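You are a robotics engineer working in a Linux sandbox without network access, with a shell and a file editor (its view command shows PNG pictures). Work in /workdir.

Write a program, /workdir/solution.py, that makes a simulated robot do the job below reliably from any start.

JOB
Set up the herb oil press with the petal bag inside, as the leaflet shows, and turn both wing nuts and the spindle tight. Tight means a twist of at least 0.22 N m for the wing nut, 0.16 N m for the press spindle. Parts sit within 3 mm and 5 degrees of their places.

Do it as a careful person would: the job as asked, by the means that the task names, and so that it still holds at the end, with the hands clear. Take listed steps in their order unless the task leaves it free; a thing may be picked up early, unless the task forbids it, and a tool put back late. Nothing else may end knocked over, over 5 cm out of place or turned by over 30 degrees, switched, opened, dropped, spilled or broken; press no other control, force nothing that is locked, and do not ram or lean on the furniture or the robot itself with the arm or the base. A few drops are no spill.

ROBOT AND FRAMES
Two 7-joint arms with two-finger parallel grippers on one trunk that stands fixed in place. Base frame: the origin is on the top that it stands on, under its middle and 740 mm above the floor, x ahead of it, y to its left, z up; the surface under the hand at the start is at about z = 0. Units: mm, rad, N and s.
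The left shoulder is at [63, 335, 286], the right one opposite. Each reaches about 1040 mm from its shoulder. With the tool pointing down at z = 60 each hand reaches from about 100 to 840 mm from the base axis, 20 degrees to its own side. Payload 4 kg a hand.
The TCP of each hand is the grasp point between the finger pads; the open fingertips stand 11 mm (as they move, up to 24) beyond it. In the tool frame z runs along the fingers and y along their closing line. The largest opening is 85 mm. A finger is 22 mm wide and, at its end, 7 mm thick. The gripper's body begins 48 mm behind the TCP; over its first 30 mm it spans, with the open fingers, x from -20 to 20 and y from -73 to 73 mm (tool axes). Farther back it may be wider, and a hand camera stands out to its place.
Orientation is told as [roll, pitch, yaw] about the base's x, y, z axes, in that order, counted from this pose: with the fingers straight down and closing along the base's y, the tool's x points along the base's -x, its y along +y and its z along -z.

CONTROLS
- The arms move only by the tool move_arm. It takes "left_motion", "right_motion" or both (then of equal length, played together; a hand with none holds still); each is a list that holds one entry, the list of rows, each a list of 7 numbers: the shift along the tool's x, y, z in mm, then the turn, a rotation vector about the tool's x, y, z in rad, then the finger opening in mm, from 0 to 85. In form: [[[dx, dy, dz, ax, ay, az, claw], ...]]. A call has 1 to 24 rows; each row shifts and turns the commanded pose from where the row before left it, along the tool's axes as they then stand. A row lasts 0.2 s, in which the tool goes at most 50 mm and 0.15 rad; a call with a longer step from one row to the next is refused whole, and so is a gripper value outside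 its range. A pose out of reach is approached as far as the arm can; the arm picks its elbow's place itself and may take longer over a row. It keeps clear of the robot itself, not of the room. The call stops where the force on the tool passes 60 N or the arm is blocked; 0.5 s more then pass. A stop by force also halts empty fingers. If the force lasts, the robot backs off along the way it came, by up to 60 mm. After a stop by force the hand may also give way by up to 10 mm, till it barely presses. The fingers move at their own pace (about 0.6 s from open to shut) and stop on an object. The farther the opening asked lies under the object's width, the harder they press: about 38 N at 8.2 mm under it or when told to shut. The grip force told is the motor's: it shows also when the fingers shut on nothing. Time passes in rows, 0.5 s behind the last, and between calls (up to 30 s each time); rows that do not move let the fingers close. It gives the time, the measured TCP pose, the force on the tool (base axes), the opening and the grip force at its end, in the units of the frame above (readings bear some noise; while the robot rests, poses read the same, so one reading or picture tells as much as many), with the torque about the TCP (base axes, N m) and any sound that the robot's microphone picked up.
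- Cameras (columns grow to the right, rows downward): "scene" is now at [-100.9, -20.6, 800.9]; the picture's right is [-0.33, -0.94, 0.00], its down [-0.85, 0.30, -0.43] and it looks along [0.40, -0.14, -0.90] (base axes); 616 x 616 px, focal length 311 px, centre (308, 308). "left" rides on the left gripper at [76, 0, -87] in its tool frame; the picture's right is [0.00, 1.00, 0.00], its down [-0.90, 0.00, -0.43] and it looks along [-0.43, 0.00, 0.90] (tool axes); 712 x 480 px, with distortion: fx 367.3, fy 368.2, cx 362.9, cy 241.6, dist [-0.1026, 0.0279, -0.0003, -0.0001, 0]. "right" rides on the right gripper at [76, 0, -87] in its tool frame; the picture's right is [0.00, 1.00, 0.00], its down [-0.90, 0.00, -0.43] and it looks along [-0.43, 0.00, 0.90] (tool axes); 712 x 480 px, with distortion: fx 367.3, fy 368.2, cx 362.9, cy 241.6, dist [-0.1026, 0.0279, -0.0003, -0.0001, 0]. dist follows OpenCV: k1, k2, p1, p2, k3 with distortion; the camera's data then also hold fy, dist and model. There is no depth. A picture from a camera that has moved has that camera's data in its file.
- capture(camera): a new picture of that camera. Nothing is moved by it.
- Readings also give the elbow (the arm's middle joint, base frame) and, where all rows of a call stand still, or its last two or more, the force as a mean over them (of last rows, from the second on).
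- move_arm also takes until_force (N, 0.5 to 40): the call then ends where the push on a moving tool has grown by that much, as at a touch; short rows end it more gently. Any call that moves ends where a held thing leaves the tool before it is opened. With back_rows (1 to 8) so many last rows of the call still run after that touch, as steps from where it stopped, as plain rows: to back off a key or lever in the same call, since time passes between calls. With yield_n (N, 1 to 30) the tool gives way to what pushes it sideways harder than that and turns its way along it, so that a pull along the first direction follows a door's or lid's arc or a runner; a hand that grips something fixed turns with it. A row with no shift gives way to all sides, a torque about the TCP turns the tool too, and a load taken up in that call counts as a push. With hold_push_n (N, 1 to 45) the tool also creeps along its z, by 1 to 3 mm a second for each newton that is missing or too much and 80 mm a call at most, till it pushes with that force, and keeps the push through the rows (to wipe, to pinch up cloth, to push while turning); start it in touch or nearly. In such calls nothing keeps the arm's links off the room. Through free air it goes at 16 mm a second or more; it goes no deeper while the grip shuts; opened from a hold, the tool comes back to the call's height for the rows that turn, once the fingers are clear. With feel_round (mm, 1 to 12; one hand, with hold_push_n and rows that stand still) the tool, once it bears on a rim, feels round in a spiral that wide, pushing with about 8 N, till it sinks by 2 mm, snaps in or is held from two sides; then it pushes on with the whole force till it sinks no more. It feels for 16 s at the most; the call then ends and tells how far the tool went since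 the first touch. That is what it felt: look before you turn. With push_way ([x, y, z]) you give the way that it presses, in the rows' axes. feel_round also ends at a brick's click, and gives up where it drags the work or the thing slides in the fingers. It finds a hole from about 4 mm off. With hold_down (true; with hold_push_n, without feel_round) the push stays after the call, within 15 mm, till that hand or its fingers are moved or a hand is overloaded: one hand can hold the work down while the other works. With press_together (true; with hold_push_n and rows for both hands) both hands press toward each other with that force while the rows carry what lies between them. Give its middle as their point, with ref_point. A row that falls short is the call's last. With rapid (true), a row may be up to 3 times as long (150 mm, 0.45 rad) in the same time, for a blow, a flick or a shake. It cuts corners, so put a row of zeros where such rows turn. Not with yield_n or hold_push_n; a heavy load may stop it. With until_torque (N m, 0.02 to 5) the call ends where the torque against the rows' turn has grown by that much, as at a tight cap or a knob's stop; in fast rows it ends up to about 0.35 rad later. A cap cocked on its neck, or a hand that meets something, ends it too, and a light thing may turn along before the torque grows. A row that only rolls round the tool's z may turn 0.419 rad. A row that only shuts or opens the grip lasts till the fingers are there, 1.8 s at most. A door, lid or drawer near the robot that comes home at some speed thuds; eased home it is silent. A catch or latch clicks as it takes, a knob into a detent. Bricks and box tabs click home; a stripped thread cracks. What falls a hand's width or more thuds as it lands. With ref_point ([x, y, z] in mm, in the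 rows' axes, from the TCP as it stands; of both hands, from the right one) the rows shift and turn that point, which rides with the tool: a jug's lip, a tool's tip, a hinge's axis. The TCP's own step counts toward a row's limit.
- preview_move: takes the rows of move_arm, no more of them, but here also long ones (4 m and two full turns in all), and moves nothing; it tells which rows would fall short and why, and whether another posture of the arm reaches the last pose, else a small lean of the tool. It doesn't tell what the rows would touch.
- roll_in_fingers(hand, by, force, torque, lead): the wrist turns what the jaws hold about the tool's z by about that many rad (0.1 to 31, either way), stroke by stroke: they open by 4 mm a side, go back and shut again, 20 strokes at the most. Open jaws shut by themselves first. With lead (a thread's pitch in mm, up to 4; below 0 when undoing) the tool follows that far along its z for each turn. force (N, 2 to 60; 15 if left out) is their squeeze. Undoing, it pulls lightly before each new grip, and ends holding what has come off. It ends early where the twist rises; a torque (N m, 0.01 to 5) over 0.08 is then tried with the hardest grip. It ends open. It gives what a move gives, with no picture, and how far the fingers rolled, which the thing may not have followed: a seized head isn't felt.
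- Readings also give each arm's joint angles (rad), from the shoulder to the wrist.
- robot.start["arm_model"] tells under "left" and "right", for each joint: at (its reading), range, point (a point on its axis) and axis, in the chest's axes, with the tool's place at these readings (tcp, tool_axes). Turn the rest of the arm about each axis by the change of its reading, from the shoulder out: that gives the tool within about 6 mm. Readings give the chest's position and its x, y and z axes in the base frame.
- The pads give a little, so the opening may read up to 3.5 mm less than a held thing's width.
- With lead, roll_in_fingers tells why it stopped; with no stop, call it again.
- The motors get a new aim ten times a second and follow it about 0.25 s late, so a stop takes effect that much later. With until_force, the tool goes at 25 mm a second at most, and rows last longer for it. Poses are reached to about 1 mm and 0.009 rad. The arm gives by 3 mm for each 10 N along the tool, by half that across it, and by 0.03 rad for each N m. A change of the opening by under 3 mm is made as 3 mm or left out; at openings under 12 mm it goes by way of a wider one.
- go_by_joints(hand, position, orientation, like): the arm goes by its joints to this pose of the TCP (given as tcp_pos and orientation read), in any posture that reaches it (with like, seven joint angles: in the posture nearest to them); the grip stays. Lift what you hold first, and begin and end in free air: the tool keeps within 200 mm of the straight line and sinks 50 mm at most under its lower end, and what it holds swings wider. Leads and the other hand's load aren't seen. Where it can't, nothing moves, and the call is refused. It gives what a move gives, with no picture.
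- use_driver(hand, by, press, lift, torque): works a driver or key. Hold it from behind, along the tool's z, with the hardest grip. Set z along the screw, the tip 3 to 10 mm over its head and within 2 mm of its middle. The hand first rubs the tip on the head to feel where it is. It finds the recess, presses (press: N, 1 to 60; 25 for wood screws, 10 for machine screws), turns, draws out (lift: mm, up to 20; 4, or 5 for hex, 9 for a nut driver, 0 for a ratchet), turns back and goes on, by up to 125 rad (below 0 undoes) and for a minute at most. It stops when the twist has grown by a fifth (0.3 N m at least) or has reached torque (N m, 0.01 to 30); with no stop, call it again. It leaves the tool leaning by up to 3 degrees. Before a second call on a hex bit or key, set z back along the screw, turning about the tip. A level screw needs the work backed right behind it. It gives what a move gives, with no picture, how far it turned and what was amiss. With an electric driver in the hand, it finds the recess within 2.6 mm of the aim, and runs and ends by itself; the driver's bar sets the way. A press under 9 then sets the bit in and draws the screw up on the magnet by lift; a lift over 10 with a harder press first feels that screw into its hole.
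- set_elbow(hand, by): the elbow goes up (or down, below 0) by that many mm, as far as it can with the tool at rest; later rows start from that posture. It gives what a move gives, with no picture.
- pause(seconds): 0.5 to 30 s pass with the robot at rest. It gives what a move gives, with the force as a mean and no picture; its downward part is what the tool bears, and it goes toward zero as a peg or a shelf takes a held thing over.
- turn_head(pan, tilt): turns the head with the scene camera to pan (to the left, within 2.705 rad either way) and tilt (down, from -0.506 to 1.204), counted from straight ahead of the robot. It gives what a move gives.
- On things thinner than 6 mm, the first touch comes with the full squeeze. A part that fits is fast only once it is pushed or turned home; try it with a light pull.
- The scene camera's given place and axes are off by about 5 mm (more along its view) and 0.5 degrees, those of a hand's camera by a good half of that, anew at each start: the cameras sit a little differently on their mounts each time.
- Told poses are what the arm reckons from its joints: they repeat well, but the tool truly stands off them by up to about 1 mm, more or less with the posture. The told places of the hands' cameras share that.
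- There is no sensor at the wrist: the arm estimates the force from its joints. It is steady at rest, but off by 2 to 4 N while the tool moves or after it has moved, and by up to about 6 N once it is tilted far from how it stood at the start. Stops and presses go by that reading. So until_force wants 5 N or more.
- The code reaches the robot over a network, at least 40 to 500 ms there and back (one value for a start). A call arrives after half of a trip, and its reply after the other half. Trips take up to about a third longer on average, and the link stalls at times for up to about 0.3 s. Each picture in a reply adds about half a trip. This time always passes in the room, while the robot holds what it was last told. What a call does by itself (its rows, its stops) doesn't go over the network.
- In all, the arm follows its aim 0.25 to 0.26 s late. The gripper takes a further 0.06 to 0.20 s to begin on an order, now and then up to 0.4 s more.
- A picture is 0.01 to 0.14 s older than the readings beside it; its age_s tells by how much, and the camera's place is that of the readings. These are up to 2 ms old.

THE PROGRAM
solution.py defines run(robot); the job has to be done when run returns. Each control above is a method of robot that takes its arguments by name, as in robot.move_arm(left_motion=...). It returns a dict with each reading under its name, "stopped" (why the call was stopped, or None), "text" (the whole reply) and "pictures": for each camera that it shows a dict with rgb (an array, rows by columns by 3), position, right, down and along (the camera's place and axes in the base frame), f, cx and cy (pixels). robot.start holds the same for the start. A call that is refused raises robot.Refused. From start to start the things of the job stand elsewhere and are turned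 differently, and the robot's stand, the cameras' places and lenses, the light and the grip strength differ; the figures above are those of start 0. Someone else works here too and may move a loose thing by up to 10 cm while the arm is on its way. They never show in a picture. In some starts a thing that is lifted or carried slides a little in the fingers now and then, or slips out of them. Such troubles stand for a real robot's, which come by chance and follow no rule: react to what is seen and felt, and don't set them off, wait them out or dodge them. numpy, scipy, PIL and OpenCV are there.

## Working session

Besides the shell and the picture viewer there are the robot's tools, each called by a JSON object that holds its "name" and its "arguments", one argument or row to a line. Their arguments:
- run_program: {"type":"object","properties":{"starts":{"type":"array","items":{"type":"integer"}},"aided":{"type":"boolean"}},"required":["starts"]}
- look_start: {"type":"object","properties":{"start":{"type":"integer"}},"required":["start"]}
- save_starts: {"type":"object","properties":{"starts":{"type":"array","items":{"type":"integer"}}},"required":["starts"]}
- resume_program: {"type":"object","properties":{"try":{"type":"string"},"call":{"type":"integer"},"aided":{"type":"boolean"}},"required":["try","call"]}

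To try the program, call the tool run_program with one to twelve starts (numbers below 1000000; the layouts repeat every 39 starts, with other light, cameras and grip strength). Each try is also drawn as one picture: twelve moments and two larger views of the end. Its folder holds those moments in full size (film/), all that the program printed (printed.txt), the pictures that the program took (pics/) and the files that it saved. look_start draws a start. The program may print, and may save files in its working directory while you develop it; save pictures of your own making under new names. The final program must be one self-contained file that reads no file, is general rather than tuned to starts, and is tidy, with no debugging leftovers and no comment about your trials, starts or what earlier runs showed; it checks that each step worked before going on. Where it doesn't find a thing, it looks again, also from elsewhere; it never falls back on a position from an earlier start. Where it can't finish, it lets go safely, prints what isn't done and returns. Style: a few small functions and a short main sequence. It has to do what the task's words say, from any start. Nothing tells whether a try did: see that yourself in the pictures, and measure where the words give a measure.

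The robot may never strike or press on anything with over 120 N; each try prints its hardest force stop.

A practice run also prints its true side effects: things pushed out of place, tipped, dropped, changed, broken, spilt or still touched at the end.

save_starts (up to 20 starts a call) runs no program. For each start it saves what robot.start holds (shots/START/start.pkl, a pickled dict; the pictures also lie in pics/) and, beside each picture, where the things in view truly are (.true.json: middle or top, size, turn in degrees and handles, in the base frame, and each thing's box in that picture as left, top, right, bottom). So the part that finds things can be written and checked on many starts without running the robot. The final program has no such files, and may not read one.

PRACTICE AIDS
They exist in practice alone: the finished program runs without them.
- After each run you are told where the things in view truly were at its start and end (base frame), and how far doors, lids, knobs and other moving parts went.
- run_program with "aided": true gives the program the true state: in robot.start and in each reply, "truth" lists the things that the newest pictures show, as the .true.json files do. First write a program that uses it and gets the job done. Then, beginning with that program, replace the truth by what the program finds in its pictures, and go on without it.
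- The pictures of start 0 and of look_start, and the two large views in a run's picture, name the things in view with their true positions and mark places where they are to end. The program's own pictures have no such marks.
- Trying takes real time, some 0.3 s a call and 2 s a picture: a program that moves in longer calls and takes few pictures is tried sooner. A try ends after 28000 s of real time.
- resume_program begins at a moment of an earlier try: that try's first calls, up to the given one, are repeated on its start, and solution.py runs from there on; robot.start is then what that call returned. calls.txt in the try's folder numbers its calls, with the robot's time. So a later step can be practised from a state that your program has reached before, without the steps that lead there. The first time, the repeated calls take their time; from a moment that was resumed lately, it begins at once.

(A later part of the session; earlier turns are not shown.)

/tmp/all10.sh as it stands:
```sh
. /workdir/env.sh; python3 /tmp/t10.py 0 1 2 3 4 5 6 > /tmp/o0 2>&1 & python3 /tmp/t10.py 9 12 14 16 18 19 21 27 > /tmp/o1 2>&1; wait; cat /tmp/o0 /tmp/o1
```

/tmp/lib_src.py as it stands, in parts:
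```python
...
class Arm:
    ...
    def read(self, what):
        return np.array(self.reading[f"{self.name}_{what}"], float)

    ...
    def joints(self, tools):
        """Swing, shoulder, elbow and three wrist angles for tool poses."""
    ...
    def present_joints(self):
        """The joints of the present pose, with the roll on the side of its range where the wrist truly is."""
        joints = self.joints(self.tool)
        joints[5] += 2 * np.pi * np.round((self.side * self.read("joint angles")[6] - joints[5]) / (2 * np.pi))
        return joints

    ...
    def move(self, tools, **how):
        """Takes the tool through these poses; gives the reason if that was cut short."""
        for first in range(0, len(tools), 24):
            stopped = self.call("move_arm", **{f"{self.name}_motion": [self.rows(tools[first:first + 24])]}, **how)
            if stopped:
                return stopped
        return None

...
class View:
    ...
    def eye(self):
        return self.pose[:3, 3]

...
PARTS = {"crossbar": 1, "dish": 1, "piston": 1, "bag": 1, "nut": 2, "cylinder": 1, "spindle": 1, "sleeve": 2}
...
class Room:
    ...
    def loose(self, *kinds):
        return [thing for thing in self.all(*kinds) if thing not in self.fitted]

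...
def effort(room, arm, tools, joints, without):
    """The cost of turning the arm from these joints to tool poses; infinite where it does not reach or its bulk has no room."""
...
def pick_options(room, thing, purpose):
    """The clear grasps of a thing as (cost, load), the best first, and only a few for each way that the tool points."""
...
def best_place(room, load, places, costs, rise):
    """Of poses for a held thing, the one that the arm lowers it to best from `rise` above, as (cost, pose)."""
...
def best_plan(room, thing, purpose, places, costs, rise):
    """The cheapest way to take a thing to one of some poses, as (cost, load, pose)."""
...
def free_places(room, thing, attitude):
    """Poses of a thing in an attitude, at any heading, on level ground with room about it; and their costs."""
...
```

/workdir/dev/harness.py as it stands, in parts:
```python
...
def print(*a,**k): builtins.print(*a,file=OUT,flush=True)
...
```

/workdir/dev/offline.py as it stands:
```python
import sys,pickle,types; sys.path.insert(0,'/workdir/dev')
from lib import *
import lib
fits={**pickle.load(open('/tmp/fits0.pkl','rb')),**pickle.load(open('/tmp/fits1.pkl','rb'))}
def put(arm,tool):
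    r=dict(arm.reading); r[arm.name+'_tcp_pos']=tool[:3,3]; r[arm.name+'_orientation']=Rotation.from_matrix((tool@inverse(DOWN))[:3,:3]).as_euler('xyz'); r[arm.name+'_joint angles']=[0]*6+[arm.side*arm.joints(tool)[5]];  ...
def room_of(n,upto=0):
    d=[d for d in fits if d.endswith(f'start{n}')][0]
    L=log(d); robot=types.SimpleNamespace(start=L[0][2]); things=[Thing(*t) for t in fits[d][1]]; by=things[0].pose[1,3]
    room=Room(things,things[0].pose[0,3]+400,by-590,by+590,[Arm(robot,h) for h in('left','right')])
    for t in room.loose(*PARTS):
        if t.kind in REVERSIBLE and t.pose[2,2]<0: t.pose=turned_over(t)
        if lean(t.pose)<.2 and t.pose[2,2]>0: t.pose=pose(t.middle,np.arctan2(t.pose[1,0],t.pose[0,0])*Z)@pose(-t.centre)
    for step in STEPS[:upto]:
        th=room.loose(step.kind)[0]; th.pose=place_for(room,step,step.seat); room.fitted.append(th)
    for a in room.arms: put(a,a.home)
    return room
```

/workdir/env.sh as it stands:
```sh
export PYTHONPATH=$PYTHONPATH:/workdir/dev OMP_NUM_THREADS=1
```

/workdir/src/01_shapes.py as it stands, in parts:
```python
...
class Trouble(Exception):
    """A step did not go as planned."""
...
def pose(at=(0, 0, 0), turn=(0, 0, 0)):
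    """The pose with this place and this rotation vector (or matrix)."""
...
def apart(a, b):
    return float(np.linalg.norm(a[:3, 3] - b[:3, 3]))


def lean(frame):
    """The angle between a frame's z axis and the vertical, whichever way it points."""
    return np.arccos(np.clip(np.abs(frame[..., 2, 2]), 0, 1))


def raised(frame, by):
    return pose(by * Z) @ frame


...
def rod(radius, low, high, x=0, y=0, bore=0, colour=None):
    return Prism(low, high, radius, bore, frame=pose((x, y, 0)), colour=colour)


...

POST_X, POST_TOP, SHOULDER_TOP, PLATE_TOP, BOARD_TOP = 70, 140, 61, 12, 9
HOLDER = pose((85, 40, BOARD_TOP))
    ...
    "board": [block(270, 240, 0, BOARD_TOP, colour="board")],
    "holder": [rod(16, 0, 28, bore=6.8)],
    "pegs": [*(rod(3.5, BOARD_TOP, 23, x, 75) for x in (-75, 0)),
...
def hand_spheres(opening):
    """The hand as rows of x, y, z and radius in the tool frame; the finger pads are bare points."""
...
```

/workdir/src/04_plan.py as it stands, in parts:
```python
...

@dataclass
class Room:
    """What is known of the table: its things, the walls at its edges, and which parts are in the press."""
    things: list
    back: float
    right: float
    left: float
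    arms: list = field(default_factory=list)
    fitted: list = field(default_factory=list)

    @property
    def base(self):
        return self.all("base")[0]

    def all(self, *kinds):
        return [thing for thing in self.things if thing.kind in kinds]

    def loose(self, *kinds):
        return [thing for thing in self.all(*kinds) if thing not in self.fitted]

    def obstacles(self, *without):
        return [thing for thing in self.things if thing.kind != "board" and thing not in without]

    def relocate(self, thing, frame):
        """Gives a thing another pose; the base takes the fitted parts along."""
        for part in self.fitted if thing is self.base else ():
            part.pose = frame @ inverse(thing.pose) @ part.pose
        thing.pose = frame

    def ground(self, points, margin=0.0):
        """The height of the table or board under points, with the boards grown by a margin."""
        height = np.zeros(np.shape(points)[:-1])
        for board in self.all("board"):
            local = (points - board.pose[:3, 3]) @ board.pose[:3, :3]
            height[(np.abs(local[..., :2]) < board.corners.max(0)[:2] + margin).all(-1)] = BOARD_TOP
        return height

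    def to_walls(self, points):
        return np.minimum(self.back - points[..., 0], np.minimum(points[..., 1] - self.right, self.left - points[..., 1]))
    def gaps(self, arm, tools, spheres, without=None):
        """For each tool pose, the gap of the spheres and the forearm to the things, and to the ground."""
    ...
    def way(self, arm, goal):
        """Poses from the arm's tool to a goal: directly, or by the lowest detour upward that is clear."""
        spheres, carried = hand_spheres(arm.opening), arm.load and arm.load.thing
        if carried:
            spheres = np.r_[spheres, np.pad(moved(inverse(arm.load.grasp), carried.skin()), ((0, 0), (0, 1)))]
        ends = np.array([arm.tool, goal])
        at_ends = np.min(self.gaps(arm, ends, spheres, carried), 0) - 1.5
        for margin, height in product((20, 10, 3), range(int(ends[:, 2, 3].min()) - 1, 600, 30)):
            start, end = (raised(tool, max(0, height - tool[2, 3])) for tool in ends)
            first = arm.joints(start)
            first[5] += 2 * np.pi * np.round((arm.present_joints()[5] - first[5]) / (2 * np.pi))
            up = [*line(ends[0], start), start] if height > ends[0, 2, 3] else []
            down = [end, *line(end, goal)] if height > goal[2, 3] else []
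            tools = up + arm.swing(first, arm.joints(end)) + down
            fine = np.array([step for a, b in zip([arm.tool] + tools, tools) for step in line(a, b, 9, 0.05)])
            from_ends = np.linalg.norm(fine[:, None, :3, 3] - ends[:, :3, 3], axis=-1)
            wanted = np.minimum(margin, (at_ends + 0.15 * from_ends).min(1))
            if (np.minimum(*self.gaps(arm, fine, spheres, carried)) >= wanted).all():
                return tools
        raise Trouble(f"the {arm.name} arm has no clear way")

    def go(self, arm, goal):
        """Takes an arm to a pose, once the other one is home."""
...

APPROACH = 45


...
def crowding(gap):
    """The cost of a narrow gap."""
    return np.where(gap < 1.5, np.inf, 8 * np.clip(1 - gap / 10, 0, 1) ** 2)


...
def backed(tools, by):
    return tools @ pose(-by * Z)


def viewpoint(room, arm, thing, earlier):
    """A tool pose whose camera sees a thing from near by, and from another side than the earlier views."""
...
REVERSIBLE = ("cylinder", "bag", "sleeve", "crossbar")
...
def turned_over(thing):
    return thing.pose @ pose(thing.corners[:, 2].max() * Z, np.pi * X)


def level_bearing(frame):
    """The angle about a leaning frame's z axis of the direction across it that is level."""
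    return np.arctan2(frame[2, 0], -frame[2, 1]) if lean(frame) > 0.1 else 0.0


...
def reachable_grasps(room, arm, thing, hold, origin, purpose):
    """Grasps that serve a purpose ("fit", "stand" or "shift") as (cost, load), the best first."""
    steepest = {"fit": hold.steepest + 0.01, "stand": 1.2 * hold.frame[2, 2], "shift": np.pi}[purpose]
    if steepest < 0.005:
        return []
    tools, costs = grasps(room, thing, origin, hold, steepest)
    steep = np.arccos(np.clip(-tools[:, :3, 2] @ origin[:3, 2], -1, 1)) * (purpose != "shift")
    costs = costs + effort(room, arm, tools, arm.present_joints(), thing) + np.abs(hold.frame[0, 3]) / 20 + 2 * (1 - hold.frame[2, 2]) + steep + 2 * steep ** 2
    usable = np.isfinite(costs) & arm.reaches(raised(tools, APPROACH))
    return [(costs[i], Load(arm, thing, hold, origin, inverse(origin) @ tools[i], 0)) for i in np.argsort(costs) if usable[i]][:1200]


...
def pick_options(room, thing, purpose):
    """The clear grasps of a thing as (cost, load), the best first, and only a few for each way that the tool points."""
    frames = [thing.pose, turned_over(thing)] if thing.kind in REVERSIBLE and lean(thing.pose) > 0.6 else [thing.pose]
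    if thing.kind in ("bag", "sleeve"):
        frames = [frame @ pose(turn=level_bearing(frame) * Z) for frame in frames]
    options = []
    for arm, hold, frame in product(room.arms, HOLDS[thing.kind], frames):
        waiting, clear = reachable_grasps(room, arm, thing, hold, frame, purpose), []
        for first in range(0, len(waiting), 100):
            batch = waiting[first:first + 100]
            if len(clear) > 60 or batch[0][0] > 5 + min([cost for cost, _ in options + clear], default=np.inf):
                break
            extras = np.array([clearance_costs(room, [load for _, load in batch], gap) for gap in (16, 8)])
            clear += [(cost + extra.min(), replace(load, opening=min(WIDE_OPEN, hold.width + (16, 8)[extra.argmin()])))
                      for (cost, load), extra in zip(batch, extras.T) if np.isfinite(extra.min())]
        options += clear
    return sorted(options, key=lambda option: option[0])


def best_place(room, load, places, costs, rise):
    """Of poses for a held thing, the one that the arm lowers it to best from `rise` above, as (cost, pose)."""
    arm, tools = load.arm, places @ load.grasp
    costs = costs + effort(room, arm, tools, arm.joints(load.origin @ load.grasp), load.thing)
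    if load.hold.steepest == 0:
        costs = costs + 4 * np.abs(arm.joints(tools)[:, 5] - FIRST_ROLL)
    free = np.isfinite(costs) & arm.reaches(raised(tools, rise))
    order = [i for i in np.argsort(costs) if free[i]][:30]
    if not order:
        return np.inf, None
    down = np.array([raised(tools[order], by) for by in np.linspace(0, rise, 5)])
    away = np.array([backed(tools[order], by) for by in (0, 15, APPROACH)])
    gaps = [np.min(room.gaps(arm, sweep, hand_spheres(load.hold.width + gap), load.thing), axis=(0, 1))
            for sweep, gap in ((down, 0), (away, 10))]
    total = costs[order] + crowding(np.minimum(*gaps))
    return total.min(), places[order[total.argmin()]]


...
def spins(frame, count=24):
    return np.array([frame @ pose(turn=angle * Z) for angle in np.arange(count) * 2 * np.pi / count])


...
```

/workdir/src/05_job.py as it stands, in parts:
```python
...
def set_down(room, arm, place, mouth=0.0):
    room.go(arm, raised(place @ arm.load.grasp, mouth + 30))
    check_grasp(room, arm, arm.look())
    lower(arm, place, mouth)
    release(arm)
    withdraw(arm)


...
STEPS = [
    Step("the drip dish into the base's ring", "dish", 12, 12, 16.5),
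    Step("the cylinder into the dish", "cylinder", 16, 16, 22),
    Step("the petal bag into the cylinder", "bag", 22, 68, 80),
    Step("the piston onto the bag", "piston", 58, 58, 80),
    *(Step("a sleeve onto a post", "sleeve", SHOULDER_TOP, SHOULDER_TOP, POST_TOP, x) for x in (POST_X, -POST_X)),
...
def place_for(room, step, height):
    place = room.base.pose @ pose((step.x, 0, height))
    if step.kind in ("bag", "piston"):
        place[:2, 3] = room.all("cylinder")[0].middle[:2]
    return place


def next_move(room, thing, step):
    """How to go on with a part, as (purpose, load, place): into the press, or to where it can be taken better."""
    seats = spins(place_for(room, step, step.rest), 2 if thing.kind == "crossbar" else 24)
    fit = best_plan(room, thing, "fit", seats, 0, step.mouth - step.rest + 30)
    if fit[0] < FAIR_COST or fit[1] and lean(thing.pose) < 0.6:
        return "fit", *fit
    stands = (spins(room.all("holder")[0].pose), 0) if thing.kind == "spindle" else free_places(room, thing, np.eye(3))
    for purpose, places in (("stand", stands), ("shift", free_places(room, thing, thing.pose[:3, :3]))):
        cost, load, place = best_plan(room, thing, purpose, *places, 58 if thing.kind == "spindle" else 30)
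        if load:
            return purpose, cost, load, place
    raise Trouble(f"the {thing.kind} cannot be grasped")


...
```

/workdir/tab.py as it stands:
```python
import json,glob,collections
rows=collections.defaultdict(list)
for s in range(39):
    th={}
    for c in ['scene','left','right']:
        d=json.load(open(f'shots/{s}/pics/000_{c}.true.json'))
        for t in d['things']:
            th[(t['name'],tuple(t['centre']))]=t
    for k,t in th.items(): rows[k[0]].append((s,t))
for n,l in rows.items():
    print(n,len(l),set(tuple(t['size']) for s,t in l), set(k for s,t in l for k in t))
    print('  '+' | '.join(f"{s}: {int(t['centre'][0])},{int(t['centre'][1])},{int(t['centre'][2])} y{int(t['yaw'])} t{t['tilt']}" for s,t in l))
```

```bash
cd /workdir; cp /tmp/fits0.pkl /tmp/fits1.pkl /tmp/t8.py /tmp/t10.py /tmp/t13.py dev/ 2>/dev/null; cat /tmp/t13.py; ls runs | tail -25; python3 tab.py | head -60 | cut -c1-330
```

```text
from offline import *
def why(room,th,purpose):
    print(th.kind,th.middle,[(o.kind,o.middle.round()) for o in room.obstacles(th) if np.linalg.norm(o.middle-th.middle)<130])
    for arm in room.arms[1:]:
      for hold in HOLDS[th.kind]:
        fr=th.pose@pose(turn=level_bearing(th.pose)*Z*(th.kind=='sleeve')); st={"fit": hold.steepest + 0.01, "stand": 1.2 * hold.frame[2, 2], "shift": np.pi}[purpose]
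        if st<.005: continue
        T,c=grasps(room,th,fr,hold,st); r=arm.reaches(T)&arm.reaches(backed(T,45))&arm.reaches(raised(T,45)); W=reachable_grasps(room,arm,th,hold,fr,purpose)
        print(' ',hold.width,len(T),r.sum(),len(W),end=' ')
        if W:
            ex=clearance_costs(room,[l for c,l in W],8); T=np.array([l.origin@l.grasp for c,l in W]); sp=hand_spheres(hold.width+8); g,ab=room.gaps(arm,T,sp,th); own=(th.distance(moved(T,sp[:,:3]))-sp[:,3]).min(1)
            print(np.isfinite(ex).sum(),'gap',g.max().round(1),'above',ab.max().round(1),'own',own.max().round(1),min(c for c,l in W).round(1),end='')
        print()
    print([round(c,1) for c,l in pick_options(room,th,purpose)[:3]])
room=room_of(4,4); why(room,room.loose('sleeve')[0],'shift'); why(room,room.loose('sleeve')[1],'stand')
room=room_of(1,8); why(room,room.loose('nut')[0],'stand')
room=room_of(12,7); why(room,room.loose('nut')[0],'stand')
009_start35
010_start35
011_start35
012_start35
013_start35
014_start35
015_start35
016_start35
017_start35
018_start1
018_start18
018_start27
018_start4
019_start0
019_start12
019_start14
019_start16
019_start18
019_start19
019_start2
019_start21
019_start3
019_start5
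019_start6
019_start9
press base 39 {(180.0, 120.0, 140.0)} {'tilt', 'yaw', 'foot_top_z', 'centre', 'name', 'size', 'box'}
  0: 238,-148,70 y-90 t0 | 1: 238,2,70 y-90 t0 | 2: 238,-148,70 y-90 t0 | 3: 238,-48,70 y-90 t0 | 4: 238,-148,70 y-90 t0 | 5: 238,-148,70 y-90 t0 | 6: 238,-148,70 y-90 t0 | 7: 238,-48,70 y-90 t0 | 8: 238,-148,70 y-90 t0 | 9: 238,52,70 y-90 t0 | 10: 238,-98,70 y-90 t0 | 11: 238,52,70 y-90 t0 | 12: 238,-48,70 y-90 t0 | 13: 238,-14
drip dish 39 {(90.0, 90.0, 26.0)} {'tilt', 'yaw', 'foot_top_z', 'centre', 'name', 'size'}
  0: 197,63,22 y-84 t0 | 1: 198,254,22 y-92 t0 | 2: 190,104,22 y-94 t0 | 3: 205,197,22 y-92 t0 | 4: 209,107,22 y-82 t0 | 5: 189,99,22 y-88 t0 | 6: 191,113,22 y-100 t0 | 7: 212,199,22 y-87 t0 | 8: 184,115,22 y-94 t0 | 9: 216,303,22 y-88 t0 | 10: 202,137,22 y-88 t0 | 11: 202,346,22 y-95 t0 | 12: 210,194,22 y-90 t0 | 13: 180,112,22
perforated cylinder 39 {(58.0, 58.0, 64.0)} {'tilt', 'yaw', 'foot_top_z', 'centre', 'name', 'size'}
  0: 364,199,41 y157 t0 | 1: 371,385,41 y-10 t0 | 2: 208,203,41 y-94 t0 | 3: 218,297,41 y-92 t0 | 4: 377,260,41 y104 t0 | 5: 195,199,41 y-88 t0 | 6: 219,210,41 y-100 t0 | 7: 218,299,41 y-87 t0 | 8: 201,214,41 y-94 t0 | 9: 354,367,41 y85 t0 | 10: 209,237,41 y-88 t0 | 11: 221,445,41 y-95 t0 | 12: 221,294,41 y-90 t0 | 13: 203,210,4
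petal bag 39 {(46.0, 46.0, 36.0)} {'tilt', 'yaw', 'foot_top_z', 'centre', 'name', 'size', 'box'}
  0: 303,25,27 y-8 t0 | 1: 426,286,23 y-108 t78 | 2: 403,159,23 y47 t23 | 3: 332,213,27 y-65 t0 | 4: 350,143,27 y-111 t0 | 5: 325,176,27 y-84 t0 | 6: 307,82,27 y-100 t0 | 7: 392,306,27 y-173 t0 | 8: 336,86,27 y123 t0 | 9: 305,449,27 y-72 t0 | 10: 332,84,27 y-63 t0 | 11: 325,416,27 y-69 t0 | 12: 376,166,27 y5 t0 | 13: 289,35,27 y
wooden piston 39 {(50.0, 50.0, 46.0)} {'tilt', 'yaw', 'foot_top_z', 'centre', 'name', 'size', 'box'}
  0: 383,110,32 y-11 t0 | 1: 342,188,32 y10 t0 | 2: 367,266,29 y-151 t16 | 3: 343,338,32 y107 t0 | 4: 296,215,32 y-78 t0 | 5: 339,251,32 y149 t0 | 6: 383,226,32 y-123 t0 | 7: 375,116,30 y-31 t21 | 8: 319,258,32 y-24 t0 | 9: 416,458,30 y48 t22 | 10: 410,208,29 y-50 t16 | 11: 337,244,30 y3 t23 | 12: 321,317,32 y83 t0 | 13: 393,133
crossbar 39 {(172.0, 30.0, 14.0)} {'tilt', 'yaw', 'foot_top_z', 'centre', 'name', 'size', 'box'}
  0: 336,-549,22 y23 t5 | 1: 344,-394,21 y-23 t11 | 2: 273,-508,24 y0 t0 | 3: 273,-408,24 y0 t0 | 4: 273,-508,24 y0 t0 | 5: 392,-443,16 y89 t0 | 6: 273,-508,24 y0 t0 | 7: 273,-408,24 y0 t0 | 8: 273,-508,24 y0 t0 | 9: 276,-310,24 y4 t0 | 10: 373,-461,19 y-34 t5 | 11: 273,-308,24 y0 t0 | 12: 333,-378,23 y-170 t5 | 13: 273,-508,24 
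spacer sleeve 78 {(18.0, 18.0, 50.0)} {'tilt', 'yaw', 'foot_top_z', 'centre', 'name', 'size', 'box'}
  0: 195,-375,34 y-93 t0 | 0: 277,-459,34 y50 t0 | 1: 311,-119,9 y-180 t90 | 1: 260,-283,34 y25 t0 | 2: 387,-513,34 y-85 t0 | 2: 398,-393,34 y104 t0 | 3: 310,-263,34 y118 t0 | 3: 339,-336,34 y-107 t0 | 4: 287,-580,9 y0 t90 | 4: 451,-411,9 y-93 t90 | 5: 197,-346,34 y-92 t0 | 5: 308,-402,34 y-127 t0 | 6: 356,-452,34 y-35 t0 | 6: 2
wing nut 68 {(42.0, 18.0, 23.0)} {'tilt', 'yaw', 'foot_top_z', 'centre', 'name', 'size', 'box'}
  0: 335,-354,18 y34 t90 | 1: 188,-278,21 y0 t0 | 1: 290,-319,18 y179 t90 | 2: 382,-451,18 y-30 t90 | 3: 188,-328,21 y0 t0 | 3: 338,-454,11 y173 t81 | 4: 281,-451,18 y33 t90 | 5: 322,-548,18 y-27 t104 | 5: 332,-454,18 y-23 t90 | 6: 266,-457,18 y46 t90 | 6: 418,-456,9 y-8 t90 | 7: 397,-330,18 y1 t90 | 7: 397,-265,18 y-36 t90 | 8:
press spindle 39 {(46.0, 46.0, 84.0)} {'tilt', 'yaw', 'foot_top_z', 'centre', 'name', 'size', 'box'}
  0: 378,-450,25 y-95 t75 | 1: 388,-285,20 y-91 t83 | 2: 357,-297,21 y96 t67 | 3: 420,-327,21 y-52 t67 | 4: 384,-371,25 y-104 t75 | 5: 295,-279,20 y130 t83 | 6: 420,-386,21 y77 t67 | 7: 322,-230,25 y-17 t75 | 8: 423,-296,24 y-2 t94 | 9: 349,-147,25 y-170 t75 | 10: 378,-328,25 y59 t75 | 11: 394,-222,22 y-36 t69 | 12: 319,-253,25 
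press leaflet 39 {(420.0, 193.0, 265.0)} {'tilt', 'yaw', 'foot_top_z', 'centre', 'name', 'size', 'box'}
  0: 528,-148,133 y-90 t0 | 1: 525,-1,133 y-89 t0 | 2: 528,-212,133 y-89 t0 | 3: 533,-27,133 y-90 t0 | 4: 533,-165,133 y-89 t0 | 5: 521,-44,133 y-90 t0 | 6: 526,-53,133 y-89 t0 | 7: 528,-48,133 y-90 t0 | 8: 528,-148,133 y-90 t0 | 9: 528,52,133 y-90 t0 | 10: 528,-98,133 y-90 t0 | 11: 528,52,133 y-90 t0 | 12: 528,-48,133 y-90 t0 |
screw board 39 {(240.0, 270.0, 37.0)} {'tilt', 'yaw', 'foot_top_z', 'centre', 'name', 'size', 'box'}
  0: 267,-453,19 y-93 t0 | 1: 273,-278,19 y-90 t0 | 2: 273,-428,19 y-90 t0 | 3: 273,-328,19 y-90 t0 | 4: 273,-428,19 y-90 t0 | 5: 269,-424,19 y-92 t0 | 6: 273,-428,19 y-90 t0 | 7: 273,-328,19 y-90 t0 | 8: 273,-428,19 y-90 t0 | 9: 271,-230,19 y-86 t0 | 10: 271,-358,19 y-89 t0 | 11: 273,-228,19 y-90 t0 | 12: 276,-298,19 y-92 t0 | 
dish board 30 {(240.0, 270.0, 9.0)} {'tilt', 'yaw', 'foot_top_z', 'centre', 'name', 'size', 'box'}
  0: 252,109,5 y-84 t0 | 1: 259,291,5 y-92 t0 | 2: 253,140,5 y-94 t0 | 3: 266,235,5 y-92 t0 | 4: 263,155,5 y-82 t0 | 5: 247,141,5 y-88 t0 | 6: 257,142,5 y-100 t0 | 7: 270,242,5 y-87 t0 | 8: 246,150,5 y-94 t0 | 9: 274,344,5 y-88 t0 | 10: 261,178,5 y-88 t0 | 11: 265,380,5 y-95 t0 | 12: 271,234,5 y-90 t0 | 13: 245,144,5 y-98 t0 | 1
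```

View /workdir/start0/pics/000_scene.png

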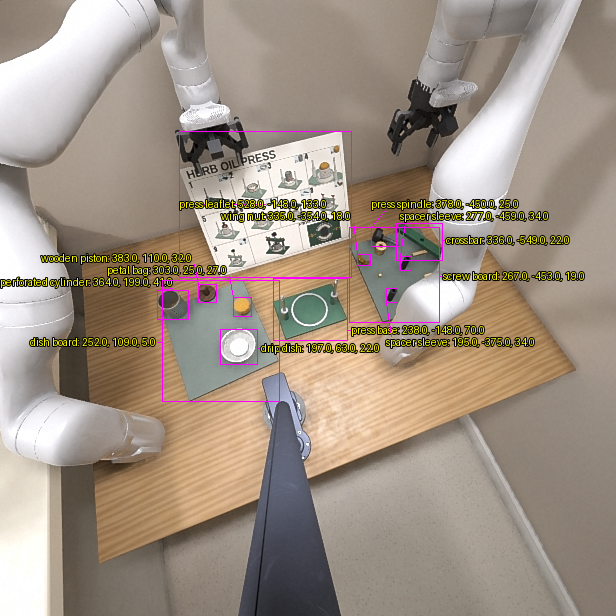

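```bash
cd /workdir; . ./env.sh; cat > /tmp/t14.py <<'E'
from offline import *
def dbg(n,upto,kind,idx,purpose):
    room=room_of(n,upto); th=room.loose(kind)[idx]; print('==',n,kind,th.middle,np.degrees(lean(th.pose)))
    places,costs=free_places(room,th,np.eye(3) if purpose=='stand' else th.pose[:3,:3]); print(places[::24,:3,3].round().tolist(),np.isfinite(costs).sum(),np.sort(costs)[:3])
    opts=pick_options(room,th,purpose); print(len(opts),Counter((l.arm.name,l.hold.width) for c,l in opts))
    for c,l in opts[:6]:
        tools=places@l.grasp; e=effort(room,l.arm,tools,l.arm.joints(l.origin@l.grasp),th); print(' ',round(c,1),l.arm.name,l.hold.width,l.grasp[:3,2],l.grasp[:3,3],np.isfinite(e).sum(),np.isfinite(e+costs).sum(),best_place(room,l,places,costs,30)[0])
    c,l,p=best_plan(room,th,purpose,places,costs,30); print('best',c,l and (l.arm.name,l.hold.width,np.degrees(lean(l.origin@l.grasp)),np.degrees(lean(p@l.grasp)),p[:3,3]))
dbg(1,8,'nut',0,'stand'); dbg(12,7,'nut',0,'stand'); dbg(4,4,'sleeve',0,'shift');dbg(4,4,'sleeve',1,'shift')
E
python3 /tmp/t14.py
```

```text
== 1 nut [ 188.22 -277.38   20.74] 0.0
[[450.0, -398.0, 0.0], [450.0, 322.0, 0.0], [450.0, 382.0, 0.0], [480.0, -338.0, 0.0], [390.0, -428.0, 0.0], [360.0, -98.0, 0.0], [480.0, -278.0, 0.0], [360.0, -38.0, 0.0], [360.0, 22.0, 0.0], [360.0, 82.0, 0.0]] 240 [4.42 4.42 4.42]
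129 Counter({('left', 18): 60, ('left', 41.5): 52, ('right', 18): 15, ('right', 41.5): 2})
  3.7 right 18 [-0.38 -0.   -0.92] [ 5.8  -0.   26.94] 89 89 inf
  3.9 right 18 [-0.38 -0.   -0.92] [ 8.29  0.   26.94] 88 88 inf
  3.9 right 18 [-0.38 -0.   -0.92] [ 8.29  0.   26.94] 88 88 inf
  4.0 right 18 [-0.38 -0.   -0.92] [ 7.04  0.   26.94] 88 88 inf
  4.0 right 18 [-0.38 -0.   -0.92] [ 7.38  0.   27.75] 88 88 inf
  4.3 right 18 [-0.38 -0.   -0.92] [ 9.53  0.   26.94] 88 88 inf
best 14.62842398668653 ('left', 41.5, np.float64(0.0), np.float64(0.0), array([450.  , 321.81,   0.  ]))
== 12 nut [ 191.02 -294.71   19.85] 0.0
[[450.0, -418.0, 0.0], [420.0, -478.0, 0.0], [480.0, -478.0, 0.0], [330.0, 152.0, 9.0], [450.0, 272.0, 0.0], [450.0, 332.0, 0.0], [360.0, 212.0, 9.0], [480.0, -358.0, 0.0], [360.0, -148.0, 0.0], [360.0, -478.0, 0.0]] 240 [4.47 4.47 4.47]
134 Counter({('left', 41.5): 66, ('left', 18): 54, ('right', 18): 14})
  3.8 right 18 [ 0.38  0.   -0.92] [-8.29  0.   26.94] 113 113 inf
  3.8 right 18 [ 0.38  0.   -0.92] [-8.29  0.   26.94] 113 113 inf
  3.9 right 18 [ 0.38  0.   -0.92] [-7.04  0.   26.94] 113 113 inf
  3.9 right 18 [ 0.38  0.   -0.92] [-7.38  0.   27.75] 113 113 inf
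  4.2 right 18 [ 0.38  0.   -0.92] [-9.53  0.   26.94] 112 112 inf
  4.2 right 18 [ 0.38  0.   -0.92] [-9.53  0.   26.94] 112 112 inf
best 15.240319077348477 ('left', 41.5, np.float64(0.0), np.float64(0.0), array([450.  , 331.88,   0.  ]))
== 4 sleeve [ 452.11 -410.48    8.97] 89.1060689235613
[[505.0, -489.0, 9.0], [505.0, -549.0, 9.0], [505.0, 141.0, 9.0], [385.0, -249.0, 9.0], [385.0, 111.0, 18.0], [505.0, 201.0, 9.0], [505.0, 261.0, 9.0], [325.0, 81.0, 18.0], [385.0, 171.0, 18.0], [445.0, 261.0, 9.0]] 69 [7.18 7.21 7.23]
395 Counter({('right', 50): 233, ('right', 18): 162})
  3.4 right 18 [0.3  0.96 0.  ] [ -6.81 -22.    33.  ] 0 0 inf
  3.4 right 18 [0.3  0.96 0.  ] [ -6.81 -22.    33.  ] 0 0 inf
  3.5 right 18 [0.3  0.96 0.  ] [ -6.82 -22.05  30.  ] 0 0 inf
  3.5 right 18 [0.3  0.96 0.  ] [ -6.82 -22.05  30.  ] 0 0 inf
  3.6 right 18 [0.3  0.96 0.  ] [ -6.79 -21.96  36.  ] 0 0 inf
  3.6 right 18 [0.3  0.96 0.  ] [ -6.79 -21.96  36.  ] 0 0 inf
best inf None
== 4 sleeve [ 288.35 -580.22    8.76] 87.8326202547661
[[480.0, -543.0, 9.0], [480.0, -603.0, 9.0], [360.0, -273.0, 9.0], [480.0, 117.0, 9.0], [330.0, 57.0, 18.0], [360.0, 117.0, 18.0], [480.0, 177.0, 9.0], [270.0, 57.0, 18.0], [480.0, 237.0, 9.0], [360.0, -213.0, 9.0]] 71 [7.51 7.54 7.58]
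260 Counter({('right', 18): 200, ('left', 18): 40, ('right', 50): 20})
  2.3 right 18 [0.   0.99 0.13] [  0.   -19.11  30.55] 0 0 inf
  2.3 right 18 [-0.    0.99 -0.13] [  0.   -19.11  35.58] 0 0 inf
  2.4 right 18 [0.   0.99 0.13] [  0.   -19.11  27.55] 0 0 inf
  2.4 right 18 [-0.    0.99 -0.13] [  0.   -19.11  32.58] 0 0 inf
  2.6 right 18 [0.   0.99 0.13] [  0.   -19.11  24.55] 0 0 inf
  2.6 right 18 [-0.    0.99 -0.13] [  0.   -19.11  38.58] 0 0 inf
best inf None
```

```bash
cd /workdir; . ./env.sh; python3 - <<'E'
import re
s=open('src/04_plan.py').read()
old=s[s.index('    frames = [thing.pose, turned_over(thing)] if thing.kind in REVERSIBLE'):s.index('    options = []\n')]
s=s.replace(old,'''    either_end = thing.kind in REVERSIBLE and lean(thing.pose) > 0.6 and purpose != "shift"
    frames = [thing.pose, turned_over(thing)] if either_end else [thing.pose]
''')
old=s[s.index('    gaps = [np.min(room.gaps(arm, sweep, hand_spheres(load.hold.width + gap), load.thing), axis=(0, 1))'):s.index('    return total.min(), places[order[total.argmin()]]')]
s=s.replace(old,'''    clear, above = np.min([np.min(room.gaps(arm, sweep, hand_spheres(load.hold.width + gap), load.thing), 1)
                           for sweep, gap in ((down, 0), (away, 10))], 0)
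    total = costs[order] + crowding(clear) + np.where(above > -2, 0, np.inf)
''')
s=s.replace('''    fitted: list = field(default_factory=list)

    @property
    def base''','''    fitted: list = field(default_factory=list)
    tried: Counter = field(default_factory=Counter)

    @property
    def base''')
s=s.replace('''    """What is known of the table: its things, the walls at its edges, and which parts are in the press."""''','''    """What is known of the table: its things, its walls, which parts are in the press, and which grasps were tried."""''')
s=s.replace('''        for margin, height in product((20, 10, 3), range(int(ends[:, 2, 3].min()) - 1, 600, 30)):''','''        lowest = max(int(ends[:, 2, 3].min()) - 1, 140 * (apart(*ends) > 150))
        for margin, height in product((20, 10, 3), range(lowest, 600, 30)):''')
s=s.replace('''    costs = costs + effort(room, arm, tools, arm.present_joints(), thing) + np.abs(hold.frame[0, 3]) / 20 + 2 * (1 - hold.frame[2, 2]) + steep + 2 * steep ** 2
''','''    costs = costs + effort(room, arm, tools, arm.present_joints(), thing) + steep + 2 * steep ** 2
    costs += np.abs(hold.frame[0, 3]) / 20 + 2 * (1 - hold.frame[2, 2]) + 2 * room.tried[arm, hold.width, purpose]
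''')
open('src/04_plan.py','w').write(s)
s=open('src/05_job.py').read()
s=s[:s.index('def next_move(')]
s+='''@dataclass
class Move:
    """A part's next move: into the press ("fit"), onto its foot ("stand"), or as it lies to a better place ("shift")."""
    purpose: str
    cost: float
    load: Load
    place: np.ndarray


DETOURS = {"fit": 0, "stand": 6, "shift": 15}      # about what the moves cost that have to follow


def plan_move(room, thing, step, purpose):
    if thing.kind in ("bag", "sleeve"):
        thing.pose = thing.pose @ pose(turn=level_bearing(thing.pose) * Z)
    if purpose == "fit":
        targets = spins(place_for(room, step, step.rest), 2 if thing.kind == "crossbar" else 24), 0, step.mouth - step.rest + HOVER
    elif (purpose, thing.kind) == ("stand", "spindle"):
        targets = spins(room.all("holder")[0].pose), 0, HOLDER_TOP + HOVER
    else:
        targets = *free_places(room, thing, np.eye(3) if purpose == "stand" else thing.pose[:3, :3]), HOVER
    cost, load, place = best_plan(room, thing, purpose, *targets)
    return Move(purpose, cost + DETOURS[purpose], load, place)


def next_move(room, things, step):
    """The best move for one of these things; if none can be grasped, one that takes a neighbour out of the way."""
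    best = Move("", np.inf, None, None)
    for purpose, thing in product(DETOURS, things):
        if best.cost > DETOURS[purpose] + 7:
            best = min(best, plan_move(room, thing, step, purpose), key=lambda move: move.cost)
    for other in sorted(room.loose(*PARTS), key=lambda other: apart(other.pose, things[0].pose)):
        if not best.load and other not in things and np.linalg.norm(other.middle - things[0].middle) < other.radius + 80:
            best = plan_move(room, other, step, "shift")
    if not best.load:
        raise Trouble(f"the {step.kind} cannot be grasped")
    return best
'''
s=s.replace("room.go(arm, raised(place @ arm.load.grasp, mouth + 30))","room.go(arm, raised(place @ arm.load.grasp, mouth + HOVER))")
open('src/05_job.py','w').write(s)
s=open('src/04_plan.py').read()
s=s.replace("APPROACH = 45\n","APPROACH, HOVER = 45, 30\n")
open('src/04_plan.py','w').write(s)
s=open('src/01_shapes.py').read()
s=s.replace("POST_X, POST_TOP, SHOULDER_TOP, PLATE_TOP, BOARD_TOP = 70, 140, 61, 12, 9","POST_X, POST_TOP, SHOULDER_TOP, BOARD_TOP, HOLDER_TOP = 70, 140, 61, 9, 28").replace('"holder": [rod(16, 0, 28, bore=6.8)]','"holder": [rod(16, 0, HOLDER_TOP, bore=6.8)]')
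open('src/01_shapes.py','w').write(s)
E
grep -n PLATE_TOP src/*.py
cat > /tmp/t10.py <<'E'
from offline import *
import os
for n in [int(x) for x in sys.argv[1:]]:
    room=room_of(n); o=str(n); t0=time.time(); worst=0; room.things+=[]
    for step in STEPS:
        w=f' | {step.kind[:3]}'; odd=False; room.tried.clear()
        for i in range(3):
            for a in room.arms: put(a,a.home); a.load=None
            stage='p'
            try:
                t1=time.time(); m=next_move(room,room.loose(step.kind),step); purpose,cost,ld,place=m.purpose,m.cost-DETOURS[m.purpose],m.load,m.place; th=ld.thing; w+=f' {np.degrees(np.arccos(th.pose[2,2])):.0f}:'*(i==0); worst=max(worst,time.time()-t1); a=ld.arm; th.pose=ld.origin; tool=th.pose@ld.grasp
                w+=f" {'' if purpose=='fit' else purpose[:2]}{a.name[0].upper()}{np.degrees(lean(tool)):.0f}>{np.degrees(lean(place@ld.grasp)):.0f}"+('n' if ld.opening<ld.hold.width+9 else '')+(f'({cost:.0f})')
                odd|=purpose!='fit' or cost>10 or lean(th.pose)>.5; stage='v'
                v=viewpoint(room,a,th,[]); put(a,v); a.opening=ld.opening; stage='a'; room.way(a,backed(tool,45)); put(a,raised(tool,45)); a.load=ld; a.opening=ld.hold.width; stage='c'
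                room.way(a,raised(place@ld.grasp,30+(step.mouth-step.rest)*(purpose=='fit')+28*(purpose=='stand' and th.kind=='spindle')))
            except Trouble as e: w+=f' !!{stage}:{e}'; purpose='fit'; odd=True; th=room.loose(step.kind)[0]
            if purpose=='fit': break
            th.pose=place
        th.pose=place_for(room,step,step.seat); room.fitted.append(th); o+=w*bool(odd)
    print(o.replace('0>0',''),f'{time.time()-t0:.0f}s {worst:.0f}',flush=True)
E
timeout 570 bash /tmp/all10.sh
```

```text
0 | nut 0: stR23>23(10) R(6) | nut 90: stR38>52(20) R(4) | spi 78: stR20>68(16) R(3) 51s 14
1 | bag 68: stL27>45(14) L(3) | sle 90: stL30>60(20) L(4) | nut 0: L(11) | nut 90: stR45>45(18) R(6) | spi 80: stR32>53(11) R(3) 49s 11
2 | nut 0: stR23>22(11) R(6) | nut 89: stR44>45(17) R(5) | spi 66: stR43>23(6) R(3) 38s 8
3 | nut 0: L(14) | nut 90: shR8>8(13) stR45>45(18) R(5) | spi 69: stR39>30(7) R(3) 47s 9
4 | sle 89: shR17>17(12) stR44>45(14) R8>8(5) | sle 88: shR10>10(12) stR43>45(14) R(5) | nut 0: stR23>23(10) R(5) | nut 92: stR47>45(15) R(5) | spi 73: stR36>38(8) R(3) 70s 17
5 | nut 90: stR37>52(15) R(5) | nut 103: shR13>13(14) shR17>17(12) shR17>17(12) | spi 82: stR37>45(10) R(3) 31s 5
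6 | nut 92: stR47>45(18) R(5) | nut 92: shR7>7(12) stR40>52(16) R(5) | spi 68: stR50>38(14) R(3) 45s 12
9 | sle 87: stR42>45(17) R(6) | nut 0: L(10) | nut 90: stR45>45(15) R(7) | spi 71: stR24>52(11) R(3) 38s 10
12 | nut 0: L(13) | nut 69: stR39>30(13) R(6) | spi 79: stR43>37(13) R(2) 39s 8
14 | nut 88: shR6>6(10) stR43>45(14) R(5) | nut 92: shR5>5(11) shR10>10(10) shR10>10(10) | spi 72: stR17>68(13) R(3) 58s 12
16 | nut 0: stR30>30(11) R(5) | nut 90: stR45>45(19) R(5) 32s 6
18 | nut 0: stR23>23(10) R(6) | nut 89: shR8>8(12) stR44>45(15) R(6) | spi 70: stR16>68(15) R(3) 39s 5
19 | nut 0: stR8>8(8) R(5) | nut 0: stR23>23(10) R(5) | spi 67: stR17>60n(15) R(3) 37s 9
21 | sle 90: shR15>15(11) stR45>45(13) R(4) | nut 0: stR30>30(10) R(5) | nut 93: shR12>12(11) stR41>52(14) R(5) | spi 73: stR43>30(7) R(3) 51s 10
27 | bag 82: L68>15(13) | nut 89: shR14>14(10) stR36>52(14) R(5) | nut 90: shR11>11(12) stR53>38(15) R(5) | spi 68: stR46>23(6) R(2) 48s 11
```

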